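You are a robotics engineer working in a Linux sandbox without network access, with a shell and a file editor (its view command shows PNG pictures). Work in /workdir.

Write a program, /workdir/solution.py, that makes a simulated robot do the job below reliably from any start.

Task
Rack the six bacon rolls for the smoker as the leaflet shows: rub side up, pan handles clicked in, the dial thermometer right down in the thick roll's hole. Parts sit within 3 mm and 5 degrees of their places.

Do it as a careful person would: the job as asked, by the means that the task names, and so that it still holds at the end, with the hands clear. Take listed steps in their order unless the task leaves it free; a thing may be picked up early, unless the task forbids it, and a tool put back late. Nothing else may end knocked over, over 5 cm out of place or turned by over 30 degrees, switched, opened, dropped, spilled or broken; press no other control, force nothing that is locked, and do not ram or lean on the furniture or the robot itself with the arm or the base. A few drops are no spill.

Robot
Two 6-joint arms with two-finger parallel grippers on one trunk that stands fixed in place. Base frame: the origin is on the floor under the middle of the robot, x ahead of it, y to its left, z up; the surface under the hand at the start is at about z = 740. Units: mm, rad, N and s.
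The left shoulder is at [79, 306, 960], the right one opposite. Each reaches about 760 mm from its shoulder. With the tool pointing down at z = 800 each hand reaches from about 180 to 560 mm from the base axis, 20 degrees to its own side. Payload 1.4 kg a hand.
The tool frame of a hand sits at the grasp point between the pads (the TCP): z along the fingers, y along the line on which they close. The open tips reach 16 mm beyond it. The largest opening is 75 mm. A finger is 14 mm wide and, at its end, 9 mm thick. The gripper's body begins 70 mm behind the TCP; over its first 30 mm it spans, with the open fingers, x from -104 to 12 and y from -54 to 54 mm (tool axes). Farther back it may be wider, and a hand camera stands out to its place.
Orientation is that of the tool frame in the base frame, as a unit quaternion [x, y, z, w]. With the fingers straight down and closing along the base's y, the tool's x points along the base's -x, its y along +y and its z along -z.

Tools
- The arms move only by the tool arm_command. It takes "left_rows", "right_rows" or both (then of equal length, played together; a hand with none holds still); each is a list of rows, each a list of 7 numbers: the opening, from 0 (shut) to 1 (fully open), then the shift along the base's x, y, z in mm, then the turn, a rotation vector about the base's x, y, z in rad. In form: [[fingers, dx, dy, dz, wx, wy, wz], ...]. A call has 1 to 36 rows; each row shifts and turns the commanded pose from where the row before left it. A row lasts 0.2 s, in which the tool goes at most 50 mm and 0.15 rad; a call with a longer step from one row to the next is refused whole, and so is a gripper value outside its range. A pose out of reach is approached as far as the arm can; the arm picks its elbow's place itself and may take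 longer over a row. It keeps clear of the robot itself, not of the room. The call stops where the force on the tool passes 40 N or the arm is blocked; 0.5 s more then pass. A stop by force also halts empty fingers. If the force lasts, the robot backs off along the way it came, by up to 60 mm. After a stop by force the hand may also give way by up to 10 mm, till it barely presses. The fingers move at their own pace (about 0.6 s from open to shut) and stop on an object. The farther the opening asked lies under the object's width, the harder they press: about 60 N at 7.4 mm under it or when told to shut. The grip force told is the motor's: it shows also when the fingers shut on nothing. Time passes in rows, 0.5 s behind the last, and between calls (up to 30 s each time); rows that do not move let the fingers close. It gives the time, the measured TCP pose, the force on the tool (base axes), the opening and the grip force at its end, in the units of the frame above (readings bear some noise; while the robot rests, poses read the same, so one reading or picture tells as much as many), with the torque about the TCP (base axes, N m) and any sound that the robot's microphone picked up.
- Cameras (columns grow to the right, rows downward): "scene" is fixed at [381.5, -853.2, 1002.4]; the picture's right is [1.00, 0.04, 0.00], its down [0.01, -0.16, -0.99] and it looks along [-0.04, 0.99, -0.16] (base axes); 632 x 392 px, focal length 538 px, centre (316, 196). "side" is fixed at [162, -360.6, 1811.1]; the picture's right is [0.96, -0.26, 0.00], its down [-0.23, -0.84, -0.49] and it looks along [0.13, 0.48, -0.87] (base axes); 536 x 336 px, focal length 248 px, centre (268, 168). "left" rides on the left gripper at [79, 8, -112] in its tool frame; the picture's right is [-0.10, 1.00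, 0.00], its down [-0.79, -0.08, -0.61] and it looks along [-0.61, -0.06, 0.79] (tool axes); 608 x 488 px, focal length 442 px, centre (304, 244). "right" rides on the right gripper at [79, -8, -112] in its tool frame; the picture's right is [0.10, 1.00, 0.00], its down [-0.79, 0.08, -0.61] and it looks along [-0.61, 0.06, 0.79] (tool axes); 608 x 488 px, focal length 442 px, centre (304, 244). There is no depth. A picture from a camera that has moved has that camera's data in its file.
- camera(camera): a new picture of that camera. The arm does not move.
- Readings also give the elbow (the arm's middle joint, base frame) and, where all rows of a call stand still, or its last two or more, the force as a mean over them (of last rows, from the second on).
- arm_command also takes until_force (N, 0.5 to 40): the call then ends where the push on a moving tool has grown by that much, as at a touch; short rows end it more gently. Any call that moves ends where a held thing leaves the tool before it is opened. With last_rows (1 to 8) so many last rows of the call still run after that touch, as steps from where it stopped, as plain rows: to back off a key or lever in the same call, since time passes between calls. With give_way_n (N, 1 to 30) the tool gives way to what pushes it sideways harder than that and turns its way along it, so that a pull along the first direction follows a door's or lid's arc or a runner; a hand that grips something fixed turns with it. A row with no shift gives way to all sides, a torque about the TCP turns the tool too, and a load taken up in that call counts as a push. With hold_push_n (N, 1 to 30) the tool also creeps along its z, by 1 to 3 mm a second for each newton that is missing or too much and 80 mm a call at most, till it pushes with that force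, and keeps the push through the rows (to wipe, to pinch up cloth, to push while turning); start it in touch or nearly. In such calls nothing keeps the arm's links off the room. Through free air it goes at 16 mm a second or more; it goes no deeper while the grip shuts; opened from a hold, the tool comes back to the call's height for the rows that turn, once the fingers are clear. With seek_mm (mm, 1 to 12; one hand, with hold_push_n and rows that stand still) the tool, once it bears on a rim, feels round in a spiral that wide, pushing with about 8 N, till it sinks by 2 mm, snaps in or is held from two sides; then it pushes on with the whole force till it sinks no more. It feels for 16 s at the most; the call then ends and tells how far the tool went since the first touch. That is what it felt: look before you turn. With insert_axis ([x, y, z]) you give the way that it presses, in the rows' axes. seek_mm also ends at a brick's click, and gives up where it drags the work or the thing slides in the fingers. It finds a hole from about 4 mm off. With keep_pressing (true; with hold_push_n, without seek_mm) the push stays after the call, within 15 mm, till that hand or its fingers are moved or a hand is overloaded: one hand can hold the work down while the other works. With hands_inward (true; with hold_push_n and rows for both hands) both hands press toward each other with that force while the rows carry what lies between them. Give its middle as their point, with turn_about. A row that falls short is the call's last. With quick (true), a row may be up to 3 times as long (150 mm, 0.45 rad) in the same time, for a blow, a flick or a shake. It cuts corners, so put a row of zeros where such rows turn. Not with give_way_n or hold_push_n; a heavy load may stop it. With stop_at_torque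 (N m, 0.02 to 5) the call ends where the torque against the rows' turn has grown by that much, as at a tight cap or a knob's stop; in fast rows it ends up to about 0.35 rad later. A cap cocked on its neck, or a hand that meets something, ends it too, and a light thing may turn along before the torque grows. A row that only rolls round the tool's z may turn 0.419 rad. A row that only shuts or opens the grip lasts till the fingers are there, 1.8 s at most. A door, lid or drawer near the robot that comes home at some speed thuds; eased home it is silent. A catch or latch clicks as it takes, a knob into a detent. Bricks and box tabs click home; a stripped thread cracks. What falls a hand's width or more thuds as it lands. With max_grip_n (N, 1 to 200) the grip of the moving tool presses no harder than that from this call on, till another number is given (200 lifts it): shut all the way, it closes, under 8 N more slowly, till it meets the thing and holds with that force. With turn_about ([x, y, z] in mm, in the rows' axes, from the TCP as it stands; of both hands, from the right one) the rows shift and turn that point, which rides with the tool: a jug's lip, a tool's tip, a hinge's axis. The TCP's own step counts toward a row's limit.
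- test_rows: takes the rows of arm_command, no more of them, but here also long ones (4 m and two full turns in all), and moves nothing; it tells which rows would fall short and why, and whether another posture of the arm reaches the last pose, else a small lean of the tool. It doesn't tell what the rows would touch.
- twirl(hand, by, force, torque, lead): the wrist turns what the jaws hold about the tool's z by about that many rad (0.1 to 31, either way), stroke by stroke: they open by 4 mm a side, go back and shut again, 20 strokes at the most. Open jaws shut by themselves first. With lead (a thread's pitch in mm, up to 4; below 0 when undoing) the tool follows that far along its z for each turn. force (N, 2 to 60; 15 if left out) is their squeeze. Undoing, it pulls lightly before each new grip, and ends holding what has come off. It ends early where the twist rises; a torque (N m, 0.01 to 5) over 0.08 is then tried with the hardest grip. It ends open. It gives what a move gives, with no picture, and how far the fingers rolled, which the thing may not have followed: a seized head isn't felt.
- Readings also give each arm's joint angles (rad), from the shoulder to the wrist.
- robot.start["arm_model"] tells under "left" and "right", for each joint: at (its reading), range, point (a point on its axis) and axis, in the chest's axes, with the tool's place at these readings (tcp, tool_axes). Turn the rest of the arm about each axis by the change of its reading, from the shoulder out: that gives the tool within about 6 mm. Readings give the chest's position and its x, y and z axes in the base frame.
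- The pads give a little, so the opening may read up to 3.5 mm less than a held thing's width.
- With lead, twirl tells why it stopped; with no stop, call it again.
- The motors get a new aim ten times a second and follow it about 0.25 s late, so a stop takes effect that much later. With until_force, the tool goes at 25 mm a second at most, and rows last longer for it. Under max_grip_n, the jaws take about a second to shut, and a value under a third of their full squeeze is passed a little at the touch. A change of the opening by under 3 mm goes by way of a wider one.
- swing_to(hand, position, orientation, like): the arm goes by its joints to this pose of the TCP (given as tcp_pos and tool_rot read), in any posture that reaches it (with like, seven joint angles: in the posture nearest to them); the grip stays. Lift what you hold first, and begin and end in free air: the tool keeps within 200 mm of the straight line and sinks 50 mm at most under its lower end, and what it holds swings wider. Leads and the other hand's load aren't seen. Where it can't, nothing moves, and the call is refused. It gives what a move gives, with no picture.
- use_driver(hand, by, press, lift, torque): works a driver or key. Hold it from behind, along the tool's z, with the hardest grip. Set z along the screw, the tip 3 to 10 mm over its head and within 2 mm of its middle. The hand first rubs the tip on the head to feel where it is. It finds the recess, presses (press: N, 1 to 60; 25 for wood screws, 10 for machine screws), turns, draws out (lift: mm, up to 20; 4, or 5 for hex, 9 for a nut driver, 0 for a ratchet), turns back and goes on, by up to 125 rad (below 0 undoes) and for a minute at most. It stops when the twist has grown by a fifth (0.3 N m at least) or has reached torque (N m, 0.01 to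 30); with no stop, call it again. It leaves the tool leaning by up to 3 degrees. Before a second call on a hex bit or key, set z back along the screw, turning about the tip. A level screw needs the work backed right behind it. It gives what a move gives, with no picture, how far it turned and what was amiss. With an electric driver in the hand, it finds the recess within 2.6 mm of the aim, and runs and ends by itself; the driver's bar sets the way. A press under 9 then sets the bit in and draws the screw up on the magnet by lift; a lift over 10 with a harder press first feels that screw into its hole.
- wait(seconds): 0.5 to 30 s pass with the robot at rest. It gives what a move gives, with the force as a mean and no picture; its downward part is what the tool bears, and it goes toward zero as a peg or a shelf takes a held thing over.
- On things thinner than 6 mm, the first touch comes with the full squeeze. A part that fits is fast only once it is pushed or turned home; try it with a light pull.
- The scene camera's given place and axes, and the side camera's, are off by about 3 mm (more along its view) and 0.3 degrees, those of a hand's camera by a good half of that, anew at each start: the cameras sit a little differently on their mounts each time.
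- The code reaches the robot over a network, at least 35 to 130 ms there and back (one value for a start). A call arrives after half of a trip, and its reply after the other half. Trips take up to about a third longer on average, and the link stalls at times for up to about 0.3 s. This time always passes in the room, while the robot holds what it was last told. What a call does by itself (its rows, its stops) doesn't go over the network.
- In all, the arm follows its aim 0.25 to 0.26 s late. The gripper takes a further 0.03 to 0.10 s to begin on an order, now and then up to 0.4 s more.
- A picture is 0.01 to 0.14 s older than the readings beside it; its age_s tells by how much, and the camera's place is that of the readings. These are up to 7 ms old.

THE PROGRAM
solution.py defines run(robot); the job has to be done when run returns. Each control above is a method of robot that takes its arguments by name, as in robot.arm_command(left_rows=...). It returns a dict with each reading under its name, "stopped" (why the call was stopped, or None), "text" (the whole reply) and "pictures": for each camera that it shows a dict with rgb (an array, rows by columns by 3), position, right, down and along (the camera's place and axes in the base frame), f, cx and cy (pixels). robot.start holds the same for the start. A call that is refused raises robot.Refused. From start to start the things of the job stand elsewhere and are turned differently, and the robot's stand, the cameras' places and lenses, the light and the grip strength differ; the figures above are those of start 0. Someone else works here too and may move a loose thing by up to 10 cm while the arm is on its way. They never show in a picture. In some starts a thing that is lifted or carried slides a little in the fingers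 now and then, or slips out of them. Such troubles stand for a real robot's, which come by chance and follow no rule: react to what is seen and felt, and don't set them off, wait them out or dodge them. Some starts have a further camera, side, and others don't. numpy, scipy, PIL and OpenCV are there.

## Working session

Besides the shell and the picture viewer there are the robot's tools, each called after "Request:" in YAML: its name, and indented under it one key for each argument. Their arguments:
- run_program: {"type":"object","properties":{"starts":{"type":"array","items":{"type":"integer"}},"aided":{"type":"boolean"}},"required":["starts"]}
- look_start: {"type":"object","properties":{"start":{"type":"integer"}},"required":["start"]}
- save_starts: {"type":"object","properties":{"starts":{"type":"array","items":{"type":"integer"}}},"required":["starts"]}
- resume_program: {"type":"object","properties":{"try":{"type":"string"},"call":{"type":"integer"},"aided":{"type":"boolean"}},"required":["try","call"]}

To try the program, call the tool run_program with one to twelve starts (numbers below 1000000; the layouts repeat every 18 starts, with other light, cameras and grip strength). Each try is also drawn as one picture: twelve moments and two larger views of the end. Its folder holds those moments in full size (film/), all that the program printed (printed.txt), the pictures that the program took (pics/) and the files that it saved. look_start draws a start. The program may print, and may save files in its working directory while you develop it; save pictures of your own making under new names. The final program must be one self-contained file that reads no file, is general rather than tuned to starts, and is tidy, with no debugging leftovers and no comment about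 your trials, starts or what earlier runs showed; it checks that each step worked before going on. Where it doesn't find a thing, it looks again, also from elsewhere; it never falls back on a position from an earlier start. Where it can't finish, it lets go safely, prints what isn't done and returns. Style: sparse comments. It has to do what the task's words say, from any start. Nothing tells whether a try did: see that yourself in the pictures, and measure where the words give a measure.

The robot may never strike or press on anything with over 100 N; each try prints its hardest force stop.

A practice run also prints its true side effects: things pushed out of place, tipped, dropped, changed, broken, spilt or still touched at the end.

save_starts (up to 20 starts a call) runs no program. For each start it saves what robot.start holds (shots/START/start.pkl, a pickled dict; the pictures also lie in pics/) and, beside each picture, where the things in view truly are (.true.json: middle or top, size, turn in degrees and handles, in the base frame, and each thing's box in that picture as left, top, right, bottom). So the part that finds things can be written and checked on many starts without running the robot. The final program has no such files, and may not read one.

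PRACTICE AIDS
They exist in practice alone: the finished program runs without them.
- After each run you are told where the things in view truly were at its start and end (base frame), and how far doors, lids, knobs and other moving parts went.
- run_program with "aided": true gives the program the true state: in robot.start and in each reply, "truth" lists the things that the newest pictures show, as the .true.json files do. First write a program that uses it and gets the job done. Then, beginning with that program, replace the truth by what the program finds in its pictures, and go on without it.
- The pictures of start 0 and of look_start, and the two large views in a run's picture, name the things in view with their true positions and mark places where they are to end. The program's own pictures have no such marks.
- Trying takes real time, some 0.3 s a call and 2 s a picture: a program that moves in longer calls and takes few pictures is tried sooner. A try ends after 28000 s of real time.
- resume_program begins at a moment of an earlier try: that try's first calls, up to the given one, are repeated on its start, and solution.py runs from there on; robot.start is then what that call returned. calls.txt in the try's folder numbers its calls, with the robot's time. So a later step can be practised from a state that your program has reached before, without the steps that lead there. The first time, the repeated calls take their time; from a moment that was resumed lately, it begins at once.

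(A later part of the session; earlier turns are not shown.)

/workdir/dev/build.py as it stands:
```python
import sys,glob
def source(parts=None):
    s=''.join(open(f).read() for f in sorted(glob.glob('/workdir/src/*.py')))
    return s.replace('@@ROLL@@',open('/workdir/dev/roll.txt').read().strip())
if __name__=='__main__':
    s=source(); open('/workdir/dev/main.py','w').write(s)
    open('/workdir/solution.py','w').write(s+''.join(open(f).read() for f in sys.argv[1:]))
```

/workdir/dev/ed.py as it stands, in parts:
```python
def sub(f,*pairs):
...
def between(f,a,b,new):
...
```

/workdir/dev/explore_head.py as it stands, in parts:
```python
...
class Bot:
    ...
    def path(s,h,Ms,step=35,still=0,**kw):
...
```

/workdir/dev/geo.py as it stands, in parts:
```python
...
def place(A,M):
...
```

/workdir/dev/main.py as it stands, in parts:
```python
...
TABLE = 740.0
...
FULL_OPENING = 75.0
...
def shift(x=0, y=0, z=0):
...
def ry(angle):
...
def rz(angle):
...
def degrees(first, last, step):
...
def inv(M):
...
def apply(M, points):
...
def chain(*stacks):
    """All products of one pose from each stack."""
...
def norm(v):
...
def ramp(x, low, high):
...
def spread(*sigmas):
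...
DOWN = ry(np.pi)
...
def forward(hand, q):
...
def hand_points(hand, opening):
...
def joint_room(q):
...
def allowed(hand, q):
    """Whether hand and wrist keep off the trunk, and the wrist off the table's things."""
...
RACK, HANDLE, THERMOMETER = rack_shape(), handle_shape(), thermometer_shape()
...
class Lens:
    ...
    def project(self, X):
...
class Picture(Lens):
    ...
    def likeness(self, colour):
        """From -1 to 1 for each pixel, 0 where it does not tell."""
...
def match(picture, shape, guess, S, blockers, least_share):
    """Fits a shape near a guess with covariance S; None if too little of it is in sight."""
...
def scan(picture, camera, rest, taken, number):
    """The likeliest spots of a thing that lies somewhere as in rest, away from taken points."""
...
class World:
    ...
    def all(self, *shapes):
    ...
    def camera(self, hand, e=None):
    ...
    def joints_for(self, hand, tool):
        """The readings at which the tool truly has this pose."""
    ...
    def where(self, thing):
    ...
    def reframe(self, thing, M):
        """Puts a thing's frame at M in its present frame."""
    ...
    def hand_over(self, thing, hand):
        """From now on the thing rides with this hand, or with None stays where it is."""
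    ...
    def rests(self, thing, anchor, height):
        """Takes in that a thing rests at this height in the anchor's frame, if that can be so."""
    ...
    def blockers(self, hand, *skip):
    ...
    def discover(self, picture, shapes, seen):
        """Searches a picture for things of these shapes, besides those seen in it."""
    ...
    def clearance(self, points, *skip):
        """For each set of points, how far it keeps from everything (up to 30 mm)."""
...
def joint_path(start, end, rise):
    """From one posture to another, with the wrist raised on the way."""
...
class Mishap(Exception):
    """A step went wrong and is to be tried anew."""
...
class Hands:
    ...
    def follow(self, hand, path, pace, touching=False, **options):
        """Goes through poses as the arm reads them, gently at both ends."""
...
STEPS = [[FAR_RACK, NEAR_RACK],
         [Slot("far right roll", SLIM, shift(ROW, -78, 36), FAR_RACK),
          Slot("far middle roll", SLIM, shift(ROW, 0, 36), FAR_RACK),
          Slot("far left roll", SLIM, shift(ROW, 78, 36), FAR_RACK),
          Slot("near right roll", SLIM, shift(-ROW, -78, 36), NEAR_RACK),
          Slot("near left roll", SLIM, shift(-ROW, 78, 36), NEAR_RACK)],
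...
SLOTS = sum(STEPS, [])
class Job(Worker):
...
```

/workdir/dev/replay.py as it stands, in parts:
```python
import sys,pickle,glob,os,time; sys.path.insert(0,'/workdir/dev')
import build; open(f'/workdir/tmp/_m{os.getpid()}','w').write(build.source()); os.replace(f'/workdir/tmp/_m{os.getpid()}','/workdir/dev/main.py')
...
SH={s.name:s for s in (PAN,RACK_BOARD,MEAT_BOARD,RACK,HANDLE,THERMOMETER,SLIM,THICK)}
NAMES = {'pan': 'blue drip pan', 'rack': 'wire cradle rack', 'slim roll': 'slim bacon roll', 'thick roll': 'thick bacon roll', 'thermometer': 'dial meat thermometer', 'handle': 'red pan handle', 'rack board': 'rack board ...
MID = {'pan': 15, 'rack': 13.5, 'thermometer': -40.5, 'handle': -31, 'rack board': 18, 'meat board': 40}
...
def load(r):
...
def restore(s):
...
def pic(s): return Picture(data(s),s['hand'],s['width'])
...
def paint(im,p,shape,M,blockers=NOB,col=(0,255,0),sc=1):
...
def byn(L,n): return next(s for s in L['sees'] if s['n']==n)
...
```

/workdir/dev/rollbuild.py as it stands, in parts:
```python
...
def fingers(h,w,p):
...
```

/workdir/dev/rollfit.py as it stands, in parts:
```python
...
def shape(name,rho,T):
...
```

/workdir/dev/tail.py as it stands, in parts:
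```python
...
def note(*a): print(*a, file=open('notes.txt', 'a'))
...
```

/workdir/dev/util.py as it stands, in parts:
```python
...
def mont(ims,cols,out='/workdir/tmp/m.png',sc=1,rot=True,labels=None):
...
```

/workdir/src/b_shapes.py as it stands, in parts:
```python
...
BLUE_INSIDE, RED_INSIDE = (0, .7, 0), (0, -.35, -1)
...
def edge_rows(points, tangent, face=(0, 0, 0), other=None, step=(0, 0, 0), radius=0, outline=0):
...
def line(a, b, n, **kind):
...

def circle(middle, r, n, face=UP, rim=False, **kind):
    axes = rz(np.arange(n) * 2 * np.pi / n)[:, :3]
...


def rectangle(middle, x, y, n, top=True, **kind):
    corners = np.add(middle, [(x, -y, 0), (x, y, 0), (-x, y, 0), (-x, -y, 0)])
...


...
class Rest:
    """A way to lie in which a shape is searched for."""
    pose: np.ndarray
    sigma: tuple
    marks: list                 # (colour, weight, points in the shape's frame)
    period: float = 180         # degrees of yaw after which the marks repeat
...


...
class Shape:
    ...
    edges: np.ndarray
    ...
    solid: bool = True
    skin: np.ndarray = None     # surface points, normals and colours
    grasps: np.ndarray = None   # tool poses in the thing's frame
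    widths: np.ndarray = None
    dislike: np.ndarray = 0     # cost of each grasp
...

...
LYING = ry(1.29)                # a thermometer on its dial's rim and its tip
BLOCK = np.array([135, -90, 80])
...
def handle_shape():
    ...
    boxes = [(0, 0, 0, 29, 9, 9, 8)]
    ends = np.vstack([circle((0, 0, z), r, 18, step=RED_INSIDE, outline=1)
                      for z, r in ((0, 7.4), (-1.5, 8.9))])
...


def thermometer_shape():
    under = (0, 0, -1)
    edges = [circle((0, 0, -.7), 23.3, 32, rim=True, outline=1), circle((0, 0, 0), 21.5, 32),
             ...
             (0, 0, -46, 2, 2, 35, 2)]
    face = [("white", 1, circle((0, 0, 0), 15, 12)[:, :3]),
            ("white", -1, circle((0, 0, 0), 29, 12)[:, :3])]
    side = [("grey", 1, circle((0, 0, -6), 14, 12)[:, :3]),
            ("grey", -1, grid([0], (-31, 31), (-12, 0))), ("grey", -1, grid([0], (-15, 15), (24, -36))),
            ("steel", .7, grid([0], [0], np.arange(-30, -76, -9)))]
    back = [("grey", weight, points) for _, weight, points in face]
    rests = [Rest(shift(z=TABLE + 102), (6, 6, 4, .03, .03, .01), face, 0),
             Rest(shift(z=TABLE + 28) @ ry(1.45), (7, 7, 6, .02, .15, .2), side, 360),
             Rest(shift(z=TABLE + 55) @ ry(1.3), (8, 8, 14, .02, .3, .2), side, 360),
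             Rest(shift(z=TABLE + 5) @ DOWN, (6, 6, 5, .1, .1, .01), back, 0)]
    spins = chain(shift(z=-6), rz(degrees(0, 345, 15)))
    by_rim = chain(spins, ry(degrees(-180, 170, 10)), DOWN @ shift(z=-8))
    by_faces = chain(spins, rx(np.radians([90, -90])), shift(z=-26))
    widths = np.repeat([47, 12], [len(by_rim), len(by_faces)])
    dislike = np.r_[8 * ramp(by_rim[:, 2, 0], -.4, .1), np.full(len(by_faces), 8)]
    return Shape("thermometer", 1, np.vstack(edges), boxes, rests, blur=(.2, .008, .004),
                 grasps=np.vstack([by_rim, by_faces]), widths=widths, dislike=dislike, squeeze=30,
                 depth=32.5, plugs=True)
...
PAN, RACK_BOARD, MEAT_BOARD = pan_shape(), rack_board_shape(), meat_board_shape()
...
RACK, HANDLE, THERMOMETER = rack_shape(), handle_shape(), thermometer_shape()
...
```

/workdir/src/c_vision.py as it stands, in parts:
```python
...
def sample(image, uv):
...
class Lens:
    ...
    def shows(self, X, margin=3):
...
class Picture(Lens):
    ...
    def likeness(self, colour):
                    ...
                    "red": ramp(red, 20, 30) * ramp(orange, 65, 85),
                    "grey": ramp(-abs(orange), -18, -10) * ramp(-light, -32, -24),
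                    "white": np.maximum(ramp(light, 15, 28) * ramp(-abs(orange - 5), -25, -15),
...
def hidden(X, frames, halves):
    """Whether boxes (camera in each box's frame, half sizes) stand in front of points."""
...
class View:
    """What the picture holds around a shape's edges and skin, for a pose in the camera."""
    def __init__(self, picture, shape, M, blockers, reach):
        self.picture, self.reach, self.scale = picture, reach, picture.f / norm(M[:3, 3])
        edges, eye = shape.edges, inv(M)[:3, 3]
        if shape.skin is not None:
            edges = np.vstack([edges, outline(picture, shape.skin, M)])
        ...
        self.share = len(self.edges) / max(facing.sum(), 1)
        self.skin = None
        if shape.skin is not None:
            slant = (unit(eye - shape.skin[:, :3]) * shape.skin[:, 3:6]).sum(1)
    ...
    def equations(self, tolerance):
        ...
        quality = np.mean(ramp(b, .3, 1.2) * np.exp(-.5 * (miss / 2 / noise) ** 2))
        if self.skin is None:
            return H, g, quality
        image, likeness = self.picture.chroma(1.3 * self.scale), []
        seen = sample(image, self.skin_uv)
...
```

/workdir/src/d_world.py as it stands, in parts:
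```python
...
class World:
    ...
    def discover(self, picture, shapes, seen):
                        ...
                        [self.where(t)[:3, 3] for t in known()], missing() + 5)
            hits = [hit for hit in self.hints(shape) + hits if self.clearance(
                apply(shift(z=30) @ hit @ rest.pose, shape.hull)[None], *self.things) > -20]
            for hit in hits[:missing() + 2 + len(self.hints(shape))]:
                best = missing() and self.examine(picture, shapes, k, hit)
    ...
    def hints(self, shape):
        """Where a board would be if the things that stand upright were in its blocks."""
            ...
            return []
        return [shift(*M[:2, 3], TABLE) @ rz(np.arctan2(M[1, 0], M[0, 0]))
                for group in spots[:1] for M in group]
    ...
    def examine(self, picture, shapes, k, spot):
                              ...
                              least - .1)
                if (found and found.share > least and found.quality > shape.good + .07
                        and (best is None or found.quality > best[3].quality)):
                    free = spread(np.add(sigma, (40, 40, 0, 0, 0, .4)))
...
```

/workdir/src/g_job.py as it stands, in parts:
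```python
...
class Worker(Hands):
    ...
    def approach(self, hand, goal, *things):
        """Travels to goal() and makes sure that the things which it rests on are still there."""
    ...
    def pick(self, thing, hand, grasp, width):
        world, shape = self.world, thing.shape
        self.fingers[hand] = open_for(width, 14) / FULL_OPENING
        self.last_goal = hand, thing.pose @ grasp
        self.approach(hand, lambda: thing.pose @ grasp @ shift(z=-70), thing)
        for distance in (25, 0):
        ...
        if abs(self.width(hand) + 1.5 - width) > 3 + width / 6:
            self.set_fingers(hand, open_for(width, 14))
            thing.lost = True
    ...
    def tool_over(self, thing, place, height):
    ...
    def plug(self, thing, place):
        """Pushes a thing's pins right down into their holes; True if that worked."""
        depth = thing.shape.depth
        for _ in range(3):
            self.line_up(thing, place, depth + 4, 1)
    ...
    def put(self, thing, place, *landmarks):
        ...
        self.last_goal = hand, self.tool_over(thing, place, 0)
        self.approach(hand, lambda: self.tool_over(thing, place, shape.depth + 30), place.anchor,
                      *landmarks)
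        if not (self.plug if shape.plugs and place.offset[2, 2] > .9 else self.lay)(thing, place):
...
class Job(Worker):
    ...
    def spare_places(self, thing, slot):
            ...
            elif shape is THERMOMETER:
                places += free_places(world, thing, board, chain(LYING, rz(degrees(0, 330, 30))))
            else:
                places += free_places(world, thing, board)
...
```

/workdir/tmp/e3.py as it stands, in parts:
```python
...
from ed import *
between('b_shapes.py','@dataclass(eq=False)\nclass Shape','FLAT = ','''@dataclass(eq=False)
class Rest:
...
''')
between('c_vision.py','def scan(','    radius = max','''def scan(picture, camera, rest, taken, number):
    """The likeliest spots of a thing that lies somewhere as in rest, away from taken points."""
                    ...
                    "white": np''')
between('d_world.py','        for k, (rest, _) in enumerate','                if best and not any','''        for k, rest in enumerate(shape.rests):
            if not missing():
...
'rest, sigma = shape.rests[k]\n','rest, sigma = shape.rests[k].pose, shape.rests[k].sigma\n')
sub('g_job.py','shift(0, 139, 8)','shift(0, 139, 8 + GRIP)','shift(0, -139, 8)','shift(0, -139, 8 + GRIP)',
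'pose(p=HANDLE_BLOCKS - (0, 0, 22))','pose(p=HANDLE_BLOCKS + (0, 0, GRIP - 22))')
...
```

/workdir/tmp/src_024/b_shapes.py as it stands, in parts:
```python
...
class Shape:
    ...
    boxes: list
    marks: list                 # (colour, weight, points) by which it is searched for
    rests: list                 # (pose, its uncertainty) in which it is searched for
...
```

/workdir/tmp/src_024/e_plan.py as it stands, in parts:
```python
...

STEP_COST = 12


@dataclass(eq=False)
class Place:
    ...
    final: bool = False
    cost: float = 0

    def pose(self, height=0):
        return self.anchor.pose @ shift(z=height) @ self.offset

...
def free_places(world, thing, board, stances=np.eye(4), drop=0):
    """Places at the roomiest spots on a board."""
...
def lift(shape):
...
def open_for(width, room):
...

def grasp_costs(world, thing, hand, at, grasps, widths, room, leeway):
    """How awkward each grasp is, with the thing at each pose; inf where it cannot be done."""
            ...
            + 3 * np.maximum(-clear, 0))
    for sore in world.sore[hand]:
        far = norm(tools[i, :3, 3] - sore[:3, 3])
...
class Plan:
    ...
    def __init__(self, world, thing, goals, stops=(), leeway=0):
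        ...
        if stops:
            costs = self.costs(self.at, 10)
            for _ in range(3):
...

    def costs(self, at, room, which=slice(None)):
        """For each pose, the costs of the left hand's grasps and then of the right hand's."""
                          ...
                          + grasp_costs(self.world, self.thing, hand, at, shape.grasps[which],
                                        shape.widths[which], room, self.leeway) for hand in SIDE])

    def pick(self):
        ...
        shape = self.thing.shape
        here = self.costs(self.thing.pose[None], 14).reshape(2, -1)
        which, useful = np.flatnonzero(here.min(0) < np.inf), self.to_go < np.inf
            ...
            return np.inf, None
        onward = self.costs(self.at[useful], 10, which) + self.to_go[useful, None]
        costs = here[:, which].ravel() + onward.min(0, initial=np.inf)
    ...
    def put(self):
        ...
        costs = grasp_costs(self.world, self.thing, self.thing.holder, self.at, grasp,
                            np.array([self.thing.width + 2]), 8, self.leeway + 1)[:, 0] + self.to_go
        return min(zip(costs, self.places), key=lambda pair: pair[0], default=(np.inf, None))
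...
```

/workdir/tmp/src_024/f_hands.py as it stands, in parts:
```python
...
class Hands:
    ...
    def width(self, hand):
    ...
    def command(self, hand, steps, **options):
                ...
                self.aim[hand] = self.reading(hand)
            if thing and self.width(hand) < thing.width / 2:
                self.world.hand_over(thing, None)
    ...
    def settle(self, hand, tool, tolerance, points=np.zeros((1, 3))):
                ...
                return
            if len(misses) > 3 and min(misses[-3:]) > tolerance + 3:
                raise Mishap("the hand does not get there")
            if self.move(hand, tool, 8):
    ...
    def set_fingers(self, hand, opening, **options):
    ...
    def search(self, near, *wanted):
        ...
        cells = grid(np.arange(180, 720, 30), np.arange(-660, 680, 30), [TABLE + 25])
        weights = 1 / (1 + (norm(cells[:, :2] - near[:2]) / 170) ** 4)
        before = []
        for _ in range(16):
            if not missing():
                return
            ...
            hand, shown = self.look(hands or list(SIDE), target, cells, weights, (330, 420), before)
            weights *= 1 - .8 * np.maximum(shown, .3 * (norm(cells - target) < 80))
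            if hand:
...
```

```bash
cd /workdir && cat > tmp/e4.py <<'E'
import sys; sys.path.insert(0,'/workdir/dev')
from ed import *
between('b_shapes.py','def circle(','def rectangle','''def circle(middle, r, n, slopes=(0, 0), **kind):
    """Between two faces whose normals lean outward from straight up by these degrees."""
    axes = rz(np.arange(n) * 2 * np.pi / n)
    face, other = ((axes @ ry(np.radians(slope)))[:, :3, 2] for slope in slopes)
    return edge_rows(middle + r * axes[:, :3, 0], axes[:, :3, 1], face, other, **kind)


''')
between('b_shapes.py','    ends = np.vstack([circle','    bend = ','''    ends = np.vstack([circle((0, 0, z), r, 18, slopes, step=RED_INSIDE, outline=1)
                      for z, r, slopes in ((0, 7.4, (0, 45)), (-1.5, 8.9, (45, 90)))])
''')
between('b_shapes.py','    under = (0, 0, -1)','    face = [','''    edges = [circle((0, 0, 0), 21.5, 32), circle((0, 0, -.7), 23.3, 32, (0, 90), outline=1),
             circle((0, 0, -10.7), 23.3, 32, (90, 135), outline=1),
             circle((0, 0, -13.6), 20.2, 32, (180, 180)),
             line((0, 0, -1), (0, 0, -10), 2, radius=23.3), line((0, 0, -19), (0, 0, -76), 16, radius=2)]
    boxes = [(0, 0, -6.5, x, y, 6.5, 2) for x, y in ((23.3, 8), (8, 23.3), (17.5, 17.5))]
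    boxes.append((0, 0, -46, 2, 2, 35, 2))
''')
sub('b_shapes.py','np.repeat([47, 12]','np.repeat([47, 14]',
"by_faces = chain(spins, rx","by_faces = chain(shift(z=-1), spins, rx")
sub('c_vision.py','ramp(-abs(orange), -18, -10) * ramp(-light, -32, -24)','ramp(-abs(orange - 4), -21, -12) * ramp(-light, -32, -24)')
sub('e_plan.py','''    cost: float = 0

''','''    cost: float = 0
    deeper: float = 0           # than the thing's usual depth

''','STEP_COST = 12\n','STEP_COST = 12\nRUN_UP = 70                     # mm that the hand comes in and goes off along its fingers\n')
between('e_plan.py','def grasp_costs','    for sore in','''def grasp_costs(world, thing, hand, at, grasps, widths, leeway):
    """How awkward each grasp is, with the thing at each pose; inf where it cannot be done."""
    tools = (at[:, None] @ grasps).reshape(-1, 4, 4)
    openings = np.tile(open_for(widths, 8), len(at))
    shut = hand_points(hand, 0)
    slide, outer = hand_points(hand, 1) - shut, ConvexHull(shut).vertices
    shut, slide = np.vstack([shut, shut[outer] - (0, 0, RUN_UP)]), np.vstack([slide, slide[outer]])
    down, lean = -tools[:, 2, 2], abs(tools[:, 2, 1])
    fair = down > -.1 if thing.shape.plugs else (down > .3 - .1 * leeway) & (lean < .72 + .1 * leeway)
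    lowest = (tools[:, 2, :3] @ shut[outer].T).min(1) + tools[:, 2, 3]
    i = np.flatnonzero(fair & (lowest > TABLE - 4))
    free, costs = np.ones(len(i)), np.full(len(tools), np.inf)
    for up, back in ((lift(thing.shape), 0), (0, RUN_UP), (0, 0)):
        q = world.joints_for(hand, shift(z=up) @ tools[i] @ shift(z=-back))
        free = np.minimum(free, joint_room(q))
        ok = free > -.05 * leeway
        ok[ok] = allowed(hand, q[ok])
        i, free = i[ok], free[ok]
    for part in np.array_split(np.arange(len(i)), 1 + len(i) // 2000):
        k = i[part]
        clear = world.clearance(apply(tools[k], shut + slide * openings[k, None, None]), thing)
        costs[k] = (np.where(clear > .5 - 3.5 * leeway, 0, np.inf) + 3 * np.maximum(-clear, 0)
                    + (np.arccos(down[k].clip(-1, 1)) / .5) ** 2 + (lean[k] / .2) ** 2
                    + 5 * ramp(-free[part], -.25, 0) ** 2 + 4 * ramp(-clear, -8, 0) ** 2)
''')
sub('e_plan.py','self.costs(self.at, 10)','self.costs(self.at)','def costs(self, at, room, which','def costs(self, at, which',
'shape.widths[which], room, self.leeway)','shape.widths[which], self.leeway)','self.costs(self.thing.pose[None], 14)','self.costs(self.thing.pose[None])',
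'self.costs(self.at[useful], 10, which)','self.costs(self.at[useful], which)','np.array([self.thing.width + 2]), 8, self.leeway + 1)','np.array([self.thing.width + 2]), self.leeway + 1)')
sub('f_hands.py','''            if thing and self.width(hand) < thing.width / 2:''','''            if thing and ("left the tool" in str(stopped) or self.width(hand) < thing.width / 2):''',
'''            if len(misses) > 3 and min(misses[-3:]) > tolerance + 3:
''','''            pressed = len(misses) > 1 and norm(np.array(self.reply[hand + "_ft_force"])) > 16
            if pressed or len(misses) > 3 and min(misses[-3:]) > tolerance + 3:
''',
'''        weights = 1 / (1 + (norm(cells[:, :2] - near[:2]) / 170) ** 4)
        before = []
        for _ in range(16):
''','''        weights = .02 + 1 / (1 + (norm(cells[:, :2] - near[:2]) / 170) ** 4)
        before = []
        for _ in range(28):
''','weights *= 1 - .8 * np.maximum(shown, .3 * (norm(cells - target) < 80))','weights *= 1 - np.maximum(.85 * shown ** .5, .5 * (norm(cells - target) < 100))')
sub('g_job.py','''        self.fingers[hand] = open_for(width, 14) / FULL_OPENING
''','''        openings = open_for(width, np.array([14, 11, 8]))
        clear = world.clearance(apply(thing.pose @ grasp, [hand_points(hand, o) for o in openings]), thing)
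        opening = openings[np.minimum(clear, 3).round().argmax()]
        self.fingers[hand] = opening / FULL_OPENING
''','shift(z=-70), thing)','shift(z=-RUN_UP), thing)','self.set_fingers(hand, open_for(width, 14))','self.set_fingers(hand, opening)',
'''        depth = thing.shape.depth
''','''        depth = thing.shape.depth + place.deeper
''','''        self.approach(hand, lambda: self.tool_over(thing, place, shape.depth + 30), place.anchor,
                      *landmarks)''','''        self.approach(hand, lambda: self.tool_over(thing, place, shape.depth + place.deeper + 30),
                      place.anchor, *landmarks)''',
'''                places += free_places(world, thing, board, chain(LYING, rz(degrees(0, 330, 30))))
''','''                spins = rz(degrees(0, 330, 30))
                places += [Place(board, shift(*BLOCK[:2], 99) @ M, deeper=30) for M in spins]
                places += free_places(world, thing, board, LYING @ spins)
''')
E
python tmp/e4.py; grep -n "rim=\|face=under" src/*.py; cat > tmp/t10.py <<'E'
import sys; sys.path.insert(0,'/workdir/dev')
from replay import *
def conv(w):
    for t in w.all(HANDLE): w.reframe(t,shift(z=72))
    return w
def test(run,shape,ns=None,old=True):
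    L=load(run); out=[]
    for s in L['sees']:
        if ns and s['n'] not in ns: continue
        w=restore(s['post']); 
        if old: conv(w)
        if not w.all(PAN): continue
        p=pic(s); tr=[t for t in s['truth'] or [] if t['name']==NAMES[shape.name]]
        pan=[t for u in L['sees'] for t in u['truth'] or [] if t['name']==NAMES['pan']][0]
        P=w.all(PAN)[0].pose; P=P if P[0,0]>0 else P@rz(np.pi); G=shift(*pan['centre'][:2],740)@inv(P)
        for t in w.all(shape): t.lost=not t.holder
        seen={t:True for t in w.all(shape) if t.holder}; t0=time.time(); qs=[]
        ad=w.adopt
        def adopt(h,se,sh,M,c,f): qs.append((f,w.camera(h)@f.pose)); return ad(h,se,sh,M,c,f)
        w.adopt=adopt; w.discover(p,(shape,),seen); r=[]
        for f,M in qs:
            W=G@M@shift(z=MID[shape.name]); u=min(tr,key=lambda u:norm(u['centre']-W[:3,3]),default=None); e=norm(u['centre']-W[:3,3]) if u else 999
            tilt=np.degrees(np.arccos(W[2,2]))
            r.append(f"{'OK' if e<8 and abs(tilt-u['tilt'])<15 else 'BAD'} q{f.quality:.2f}/{f.share:.1f} e{e:.0f} t{tilt:.0f}"+(f' at{W[:3,3].round()}' if e>8 else ''))
        vis=[View(p,shape,inv(w.camera(s['hand']))@inv(G)@shift(*u['centre']),w.blockers(s['hand'],*w.all(shape)),6).share for u in tr if u['tilt']>30]
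        out.append(f"#{s['n']} {time.time()-t0:.0f}s v{max(vis,default=0):.1f} "+'; '.join(r))
    print(run,' | '.join(out))
if __name__=='__main__': test(sys.argv[1],SH[sys.argv[2]],old=int(sys.argv[1][:3])<25)
E
python tmp/t10.py 020_start15 thermometer & python tmp/t10.py 020_start4 handle; wait
```

```text
020_start4 #4 1s v0.0 OK q0.85/1.0 e4 t1 | #6 0s v0.0  | #8 0s v0.0  | #10 0s v0.0  | #12 0s v0.0  | #15 0s v0.0  | #17 0s v0.0  | #19 0s v0.0 OK q0.89/0.9 e6 t1 | #21 1s v0.0 OK q0.88/0.8 e4 t0; BAD q0.73/0.7 e20 t89 at[ 512. -210.  800.] | #23 0s v0.0  | #25 1s v0.0 OK q0.92/0.9 e2 t0 | #27 2s v0.0  | #29 1s v0.0 OK q0.89/0.6 e2 t1 | #31 0s v0.0 OK q0.87/0.6 e2 t1 | #35 0s v0.0  | #38 0s v0.2  | #40 1s v0.5 OK q0.95/1.0 e3 t80 | #43 1s v0.4 OK q0.86/1.0 e1 t84 | #45 1s v0.5 OK q0.96/0.6 e1 t1; OK q0.88/0.9 e5 t80 | #47 1s v0.3 OK q0.86/0.8 e1 t81 | #49 1s v0.5 OK q0.84/0.7 e4 t78 | #52 1s v0.5 OK q0.83/0.9 e2 t0; BAD q0.78/0.9 e26 t90 at[ 413. -199.  782.] | #55 1s v0.3 OK q0.75/0.8 e7 t78 | #57 1s v0.5 OK q0.84/0.9 e1 t82 | #59 2s v0.5 OK q0.80/0.9 e6 t77; OK q0.88/0.9 e3 t78 | #61 1s v0.5 OK q0.82/0.7 e1 t0; OK q0.76/0.7 e4 t75 | #63 1s v0.5 OK q0.81/0.6 e1 t0 | #67 1s v0.5 OK q0.84/0.9 e2 t78 | #70 1s v0.5 BAD q0.78/0.8 e13 t91 at[291. 152. 771.] | #73 1s v0.5 BAD q0.84/1.0 e12 t90 at[290. 152. 770.] | #75 1s v0.7 OK q0.93/1.0 e2 t92 | #78 1s v0.5 OK q0.86/0.8 e7 t93 | #81 1s v0.6  | #83 1s v0.7 BAD q0.77/0.6 e22 t88 at[291. 165. 773.]; BAD q0.81/0.9 e27 t78 at[ 417. -180.  772.] | #86 1s v0.5 OK q0.90/1.0 e2 t90 | #89 1s v0.5 OK q0.90/1.0 e8 t90 | #91 1s v0.4 OK q0.82/1.0 e3 t88
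020_start15 #4 2s v0.9  | #6 1s v0.1  | #8 2s v0.9  | #10 2s v0.7  | #12 1s v0.4  | #14 1s v0.2  | #16 1s v0.0  | #18 2s v0.3  | #20 1s v0.4  | #22 1s v0.0  | #24 1s v0.0  | #26 1s v0.7 OK q0.73/0.8 e2 t94 | #28 1s v0.0  | #30 1s v0.0  | #32 1s v0.0  | #34 1s v0.0  | #36 2s v0.0  | #38 1s v0.0  | #40 1s v0.1  | #42 1s v0.7  | #44 1s v0.3  | #46 1s v0.0 BAD q0.73/0.7 e56 t88 at[515. 136. 758.] | #48 1s v0.5  | #50 1s v0.7 OK q0.90/1.0 e2 t94 | #52 1s v0.0  | #54 1s v0.4  | #56 0s v0.7 OK q0.85/0.7 e1 t94 | #58 1s v0.0  | #60 1s v0.7 OK q0.89/1.0 e1 t94 | #62 1s v0.6  | #64 1s v0.2  | #66 1s v0.0  | #68 0s v0.4 
```

```bash
cd /workdir && cat > tmp/t11.py <<'E'
import sys; sys.path.insert(0,'/workdir/dev')
from replay import *
L=load('020_start15'); ims=[]; lab=[]
for n in (4,8,10,42,48,62,46,50):
    s=byn(L,n); p=pic(s); w=restore(s['post']); C=w.camera(s['hand'])
    G=w.all(PAN)[0].pose@inv(shift(415,-8,740)); T=G@shift(593,176,762)
    rest=THERMOMETER.rests[1]; hits=scan(p,C,rest,[],30)
    ok=[w.clearance(apply(shift(z=30)@h@rest.pose,THERMOMETER.hull)[None],*w.things)[0]>-20 for h in hits]
    near=[(i,sum(ok[:i]),ok[i],(h[:2,3]-T[:2,3]).round(),round(np.degrees(np.arctan2(h[1,0],h[0,0])))) for i,h in enumerate(hits) if norm(h[:2,3]-T[:2,3])<30]
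    M=inv(C)@T@rz(np.radians(-3))@ry(np.radians(94.5)); m=match(p,THERMOMETER,M,spread(2,2,2,.03,.03,.01),w.blockers(s['hand']),.1)
    print(n,len(hits),near,round(m.quality,2),round(m.share,2),round(M[2,3]))
    if n in (4,8,42): ims+=[cv2.imread(s['file'])[:410]]+[cv2.cvtColor(np.uint8(127*(1+p.likeness(c))),cv2.COLOR_GRAY2BGR)[:410] for c in('grey','steel')]; lab+=[n]*3
mont(ims,3,sc=.7,labels=lab)
E
python tmp/t11.py
```

```text
4 20 [(0, 0, np.True_, array([-6., -6.]), -19)] 0.55 1.0 426
8 12 [(0, 0, np.True_, array([-13.,  -6.]), -5)] 0.87 1.0 508
10 19 [(0, 0, np.True_, array([-21.,  -0.]), -5)] 0.47 0.83 389
42 9 [(0, 0, np.True_, array([-22.,  -3.]), 53)] 0.87 1.0 321
48 13 [(4, np.int64(1), np.True_, array([-12.,  -3.]), -72)] 0.68 0.69 331
62 12 [(0, 0, np.True_, array([-18.,   6.]), 62)] 0.66 0.83 324
46 28 [(11, np.int64(11), np.True_, array([  2., -17.]), -67)] 0.93 0.69 300
50 9 [(0, 0, np.True_, array([-7.,  1.]), -5)] 0.9 1.0 315
```

View /workdir/tmp/m.png

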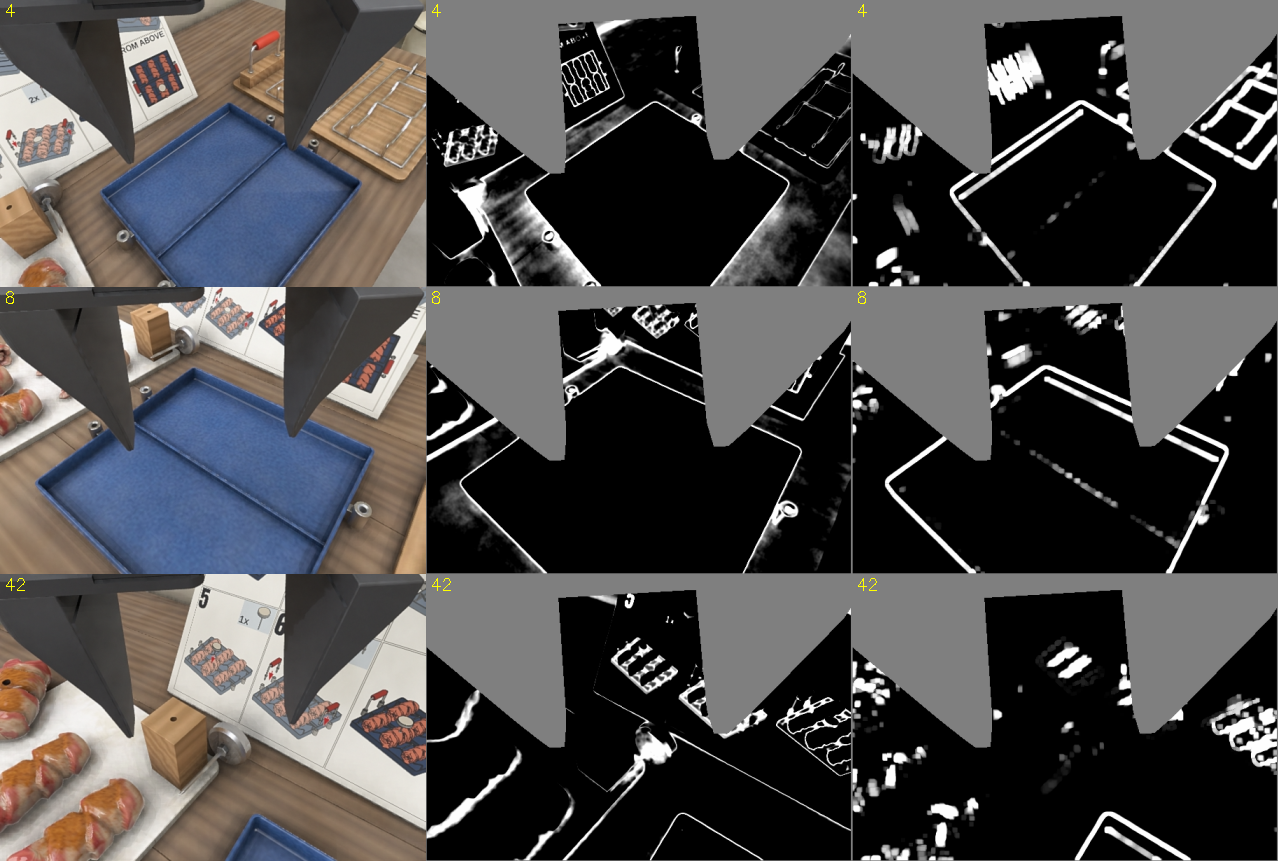

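```bash
cd /workdir && cat > tmp/e5.py <<'E'
import sys; sys.path.insert(0,'/workdir/dev')
from ed import *
between('b_shapes.py','    face = [("white"','    spins = chain','''    face = [("white", 1, circle((0, 0, 0), 15, 12)[:, :3]),
            ("white", -1, circle((0, 0, 0), 29, 12)[:, :3])]
    steel = [("grey", 1, circle((0, 0, 0), 8, 12)[:, :3]),
             ("grey", -1, circle((0, 0, 0), 31, 12)[:, :3])]
    lying = rz(degrees(0, 330, 30)) @ ry(1.45) @ shift(z=10)
    rests = [Rest(shift(z=TABLE + 102), (6, 6, 4, .03, .03, .01), face, 0),
             Rest(shift(z=TABLE + 28), (7, 7, 6, .12, .12, .18), steel, 0, lying),
             Rest(shift(z=TABLE + 18), (6, 6, 5, .1, .1, .01), steel, 0, [DOWN @ shift(z=13)]),
             Rest(shift(z=TABLE + 55), (8, 8, 14, .25, .25, .18), steel, 0, lying)]
''')
sub('b_shapes.py',"# (colour, weight, points in the shape's frame)","# (colour, weight, points)")
sub('d_world.py','''            hits = [hit for hit in self.hints(shape) + hits if self.clearance(
                apply(shift(z=30) @ hit @ rest.pose, shape.hull)[None], *self.things) > -20]
''','''            hits = [hit for hit in self.hints(shape) + hits
                    if self.clearance((hit[:3, 3] + (0, 0, TABLE + 30))[None, None], *self.things) > 0]
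''','found.quality > shape.good + .07\n','found.quality > shape.good + (.14 if k else .07)\n',
'''        return [shift(*M[:2, 3], TABLE) @ rz(''','''        return [shift(*M[:2, 3]) @ rz(''')
E
python tmp/e5.py; python tmp/t10.py 020_start15 thermometer & python tmp/t10.py 020_start4 handle; wait
```

```text
020_start4 #4 1s v0.0 OK q0.85/1.0 e4 t1 | #6 0s v0.0  | #8 0s v0.0  | #10 0s v0.0  | #12 0s v0.0  | #15 0s v0.0  | #17 0s v0.0  | #19 1s v0.0 OK q0.89/0.9 e6 t1 | #21 1s v0.0 OK q0.88/0.8 e4 t0; BAD q0.73/0.7 e20 t89 at[ 512. -210.  800.] | #23 0s v0.0  | #25 2s v0.0 OK q0.92/0.9 e2 t0 | #27 2s v0.0  | #29 0s v0.0 OK q0.89/0.6 e2 t1 | #31 0s v0.0 OK q0.87/0.6 e2 t1 | #35 0s v0.0  | #38 0s v0.2  | #40 1s v0.5 OK q0.95/1.0 e3 t81; OK q0.94/0.9 e4 t80 | #43 1s v0.5 OK q0.86/1.0 e1 t81 | #45 1s v0.5 OK q0.96/0.6 e1 t1; OK q0.88/0.9 e5 t80 | #47 1s v0.4 OK q0.85/0.8 e1 t81 | #49 1s v0.5 OK q0.84/0.7 e4 t78 | #52 1s v0.5 OK q0.83/0.9 e2 t0; OK q0.79/0.9 e7 t76 | #55 1s v0.3 OK q0.92/0.8 e2 t80 | #57 1s v0.5 OK q0.83/0.9 e2 t79; OK q0.85/0.9 e2 t82 | #59 3s v0.5 OK q0.86/0.9 e3 t78 | #61 1s v0.5 OK q0.82/0.7 e1 t0; OK q0.76/0.7 e4 t75 | #63 1s v0.5 OK q0.81/0.6 e1 t0 | #67 1s v0.5 OK q0.84/0.9 e2 t78 | #70 1s v0.5 OK q0.87/0.8 e2 t90 | #73 1s v0.5 OK q0.85/0.9 e3 t89; BAD q0.83/1.0 e13 t91 at[290. 152. 771.] | #75 1s v0.7 OK q0.92/1.0 e4 t92; OK q0.92/0.9 e3 t91 | #78 1s v0.5 OK q0.83/0.8 e2 t88; OK q0.86/0.8 e7 t93 | #81 2s v0.6 OK q0.83/0.9 e1 t89 | #83 1s v0.7 OK q0.95/0.8 e8 t90; BAD q0.74/0.9 e85 t96 at[ 433. -287.  762.] | #86 1s v0.5 OK q0.90/1.0 e1 t90; OK q0.90/1.0 e2 t90 | #89 1s v0.5 OK q0.90/1.0 e3 t88; OK q0.90/1.0 e8 t90 | #91 2s v0.4 OK q0.82/1.0 e2 t93
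020_start15 #4 4s v1.0 BAD q0.85/1.0 e59 t89 at[550. 143. 812.] | #6 5s v0.1 BAD q0.80/0.8 e394 t88 at[ 301. -121.  816.] | #8 0s v0.9 OK q0.87/1.0 e0 t94 | #10 6s v0.7 BAD q0.83/0.6 e397 t100 at[183. 321. 800.] | #12 6s v0.4  | #14 5s v0.2  | #16 7s v0.0  | #18 8s v0.3  | #20 3s v0.4  | #22 5s v0.0  | #24 3s v0.0 BAD q0.81/1.0 e422 t115 at[214. 426. 814.] | #26 5s v0.7  | #28 1s v0.0 BAD q0.90/0.7 e67 t87 at[486. 165. 772.] | #30 3s v0.0  | #32 4s v0.0  | #34 3s v0.0  | #36 4s v0.0  | #38 3s v0.0  | #40 3s v0.1  | #42 0s v0.7 OK q0.87/1.0 e2 t94 | #44 4s v0.3  | #46 4s v0.0 BAD q0.84/0.7 e46 t70 at[567. 217. 783.] | #48 2s v0.5 BAD q0.80/0.7 e53 t89 at[569. 147. 805.] | #50 0s v0.7 OK q0.91/1.0 e1 t94 | #52 4s v0.0  | #54 1s v0.4 BAD q0.88/0.6 e67 t96 at[588. 122. 763.] | #56 0s v0.7 OK q0.85/0.7 e1 t94 | #58 4s v0.0  | #60 0s v0.7 OK q0.88/1.0 e1 t94 | #62 3s v0.6  | #64 3s v0.2  | #66 1s v0.0 BAD q0.88/0.8 e66 t88 at[501. 136. 758.] | #68 2s v0.4 
```

```bash
cd /workdir && cat > tmp/t12.py <<'E'
import sys; sys.path.insert(0,'/workdir/dev')
from replay import *
L=load(sys.argv[1]); shape=SH[sys.argv[2]]; ims=[]; lab=[]
for n in map(int,sys.argv[3].split(',')):
    s=byn(L,n); p=pic(s); w=restore(s['post'])
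    if int(sys.argv[1][:3])<25:
        for t in w.all(HANDLE): w.reframe(t,shift(z=72))
    for t in w.all(shape): t.lost=True
    qs=[]; ad=w.adopt
    def adopt(h,se,sh,M,c,f): qs.append(f); return ad(h,se,sh,M,c,f)
    w.adopt=adopt; B=w.blockers(s['hand']); w.discover(p,(shape,),{})
    for m in qs:
        sc=4; im=cv2.resize(cv2.imread(s['file']),None,fx=sc,fy=sc,interpolation=cv2.INTER_CUBIC); paint(im,p,shape,m.pose,B,sc=sc)
        X=apply(m.pose,np.array([[0,0,-25.]])); u=(p.project(X)[0]+.5)*sc; k=int(130*p.f/X[0,2]*sc)
        ims.append(cv2.resize(cv2.getRectSubPix(im,(k,k),tuple(map(float,u))),(300,300))); lab.append(f'{n} {m.quality:.2f}')
mont(ims,4,labels=lab)
E
python tmp/t12.py 020_start15 thermometer 4,6,10,24,28,46,54,66
```

```text
(no output)
```

View /workdir/tmp/m.png

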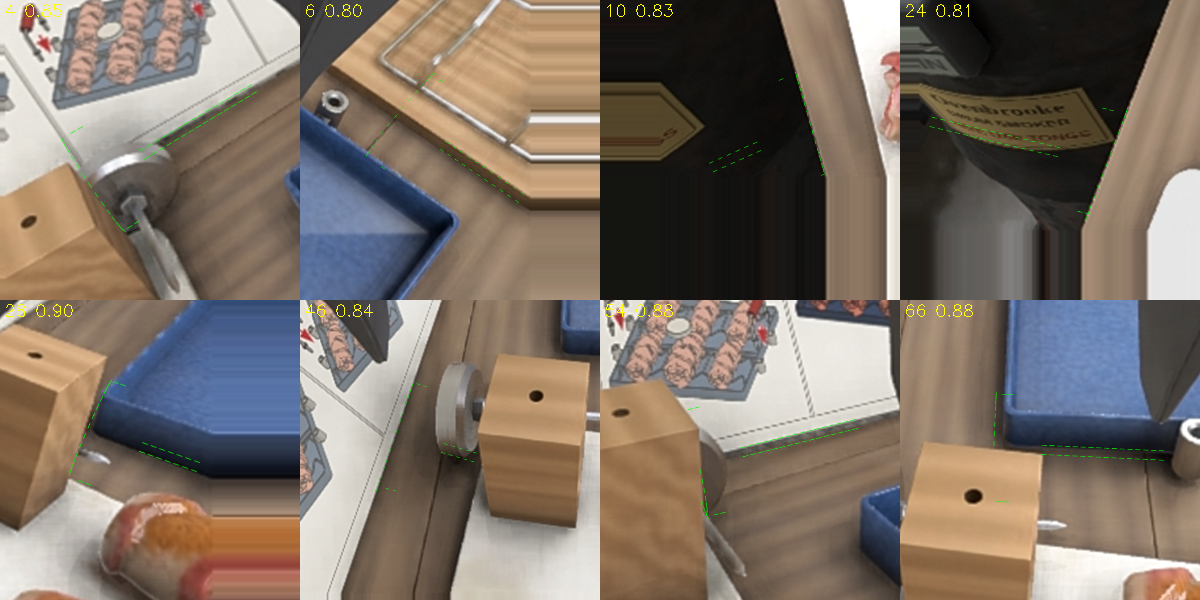

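```bash
cd /workdir && cat > tmp/e6.py <<'E'
import sys; sys.path.insert(0,'/workdir/dev')
from ed import *
sub('b_shapes.py','20.2, 32, (180, 180))','20.2, 32, (135, 180))',
'''    skin: np.ndarray = None     # surface points, normals and colours
''','''    skin: np.ndarray = None     # surface points, normals and colours
    plain: np.ndarray = None    # points at which it shows no colour
''',
'''    return Shape("thermometer", 1, np.vstack(edges), boxes, rests, blur=(.2, .008, .004),
''','''    plain = np.vstack([circle((0, 0, -6), r, 12)[:, :3] for r in (8, 17)] + [edges[-1][:, :3]])
    return Shape("thermometer", 1, np.vstack(edges), boxes, rests, blur=(.2, .008, .004), plain=plain,
''')
sub('c_vision.py','''* ramp(-light, -32, -24),''','''* ramp(-abs(light - 4), -28, -20),''',
'''        if self.skin is None:
            return H, g, quality
''','''        if len(self.plain):
            light, orange, _ = sample(self.picture.colour, self.plain).T
            quality *= ramp(np.mean(ramp(-abs(orange - 4), -28, -18) * ramp(light, -25, -15)), 0, .8)
        if self.skin is None:
            return H, g, quality
''','''        self.skin = None
        if shape''','''        self.skin, self.plain = None, []
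        if shape.plain is not None:
            X = apply(M, shape.plain)
            self.plain = picture.project(X[picture.shows(X) & ~hidden(X, *others)])
        if shape''','''        edges, eye = shape.edges, inv(M)[:3, 3]
''','''        edges, eye, others = shape.edges, inv(M)[:3, 3], blockers
''')
E
python tmp/e6.py; python tmp/t10.py 020_start15 thermometer; cat > tmp/drop.py <<'E'

SHORT = True
if SHORT:
    STEPS[:] = STEPS[3:]; SLOTS[:] = sum(STEPS, []); STEPS[0][0].on = None
DROPS = {THERMOMETER: 1, HANDLE: 2}
_put2 = Job.put
def put2(self, t, p, *a):
    w = self.world; hand = t.holder; done = self.__dict__.setdefault('dropped', [])
    if p.final and t not in done and sum(u.shape is t.shape for u in done) < DROPS.get(t.shape, 0):
        done.append(t); rng = np.random.default_rng(int(abs(t.pose[:3, 3]).sum() * 1e4) % 100000)
        q = joint_path(w.joints[hand], w.joints_for(hand, self.tool_over(t, p, t.shape.depth + 30)), 40)
        self.follow(hand, forward(hand, q[1:int(rng.integers(14, 40))]), 26)
        note('DROP', t.shape.name, w.where(t)[:3, 3]); self.set_fingers(hand, 75); w.hand_over(t, None); t.lost = True
        raise Mishap('dropped on purpose')
    return _put2(self, t, p, *a)
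Job.put = put2
E
python dev/build.py dev/tail.py tmp/drop.py
```

```text
020_start15 #4 3s v1.0 BAD q0.87/0.8 e401 t75 at[ 779. -150.  803.] | #6 4s v0.1  | #8 0s v0.9 OK q0.87/1.0 e0 t94 | #10 3s v0.7  | #12 4s v0.5  | #14 3s v0.2  | #16 4s v0.0  | #18 4s v0.3  | #20 3s v0.4  | #22 5s v0.0  | #24 4s v0.0  | #26 5s v0.7  | #28 2s v0.0  | #30 5s v0.0  | #32 4s v0.0  | #34 4s v0.0  | #36 5s v0.0  | #38 3s v0.0  | #40 3s v0.1  | #42 1s v0.7 OK q0.87/1.0 e2 t94 | #44 4s v0.3  | #46 5s v0.0  | #48 3s v0.5  | #50 1s v0.7 OK q0.90/1.0 e2 t94 | #52 5s v0.0  | #54 5s v0.4  | #56 0s v0.7 OK q0.85/0.7 e1 t94 | #58 4s v0.1 BAD q0.81/0.6 e38 t59 at[548. 201. 795.] | #60 0s v0.7 OK q0.88/1.0 e1 t94 | #62 4s v0.6  | #64 4s v0.2  | #66 5s v0.0  | #68 2s v0.4 
```

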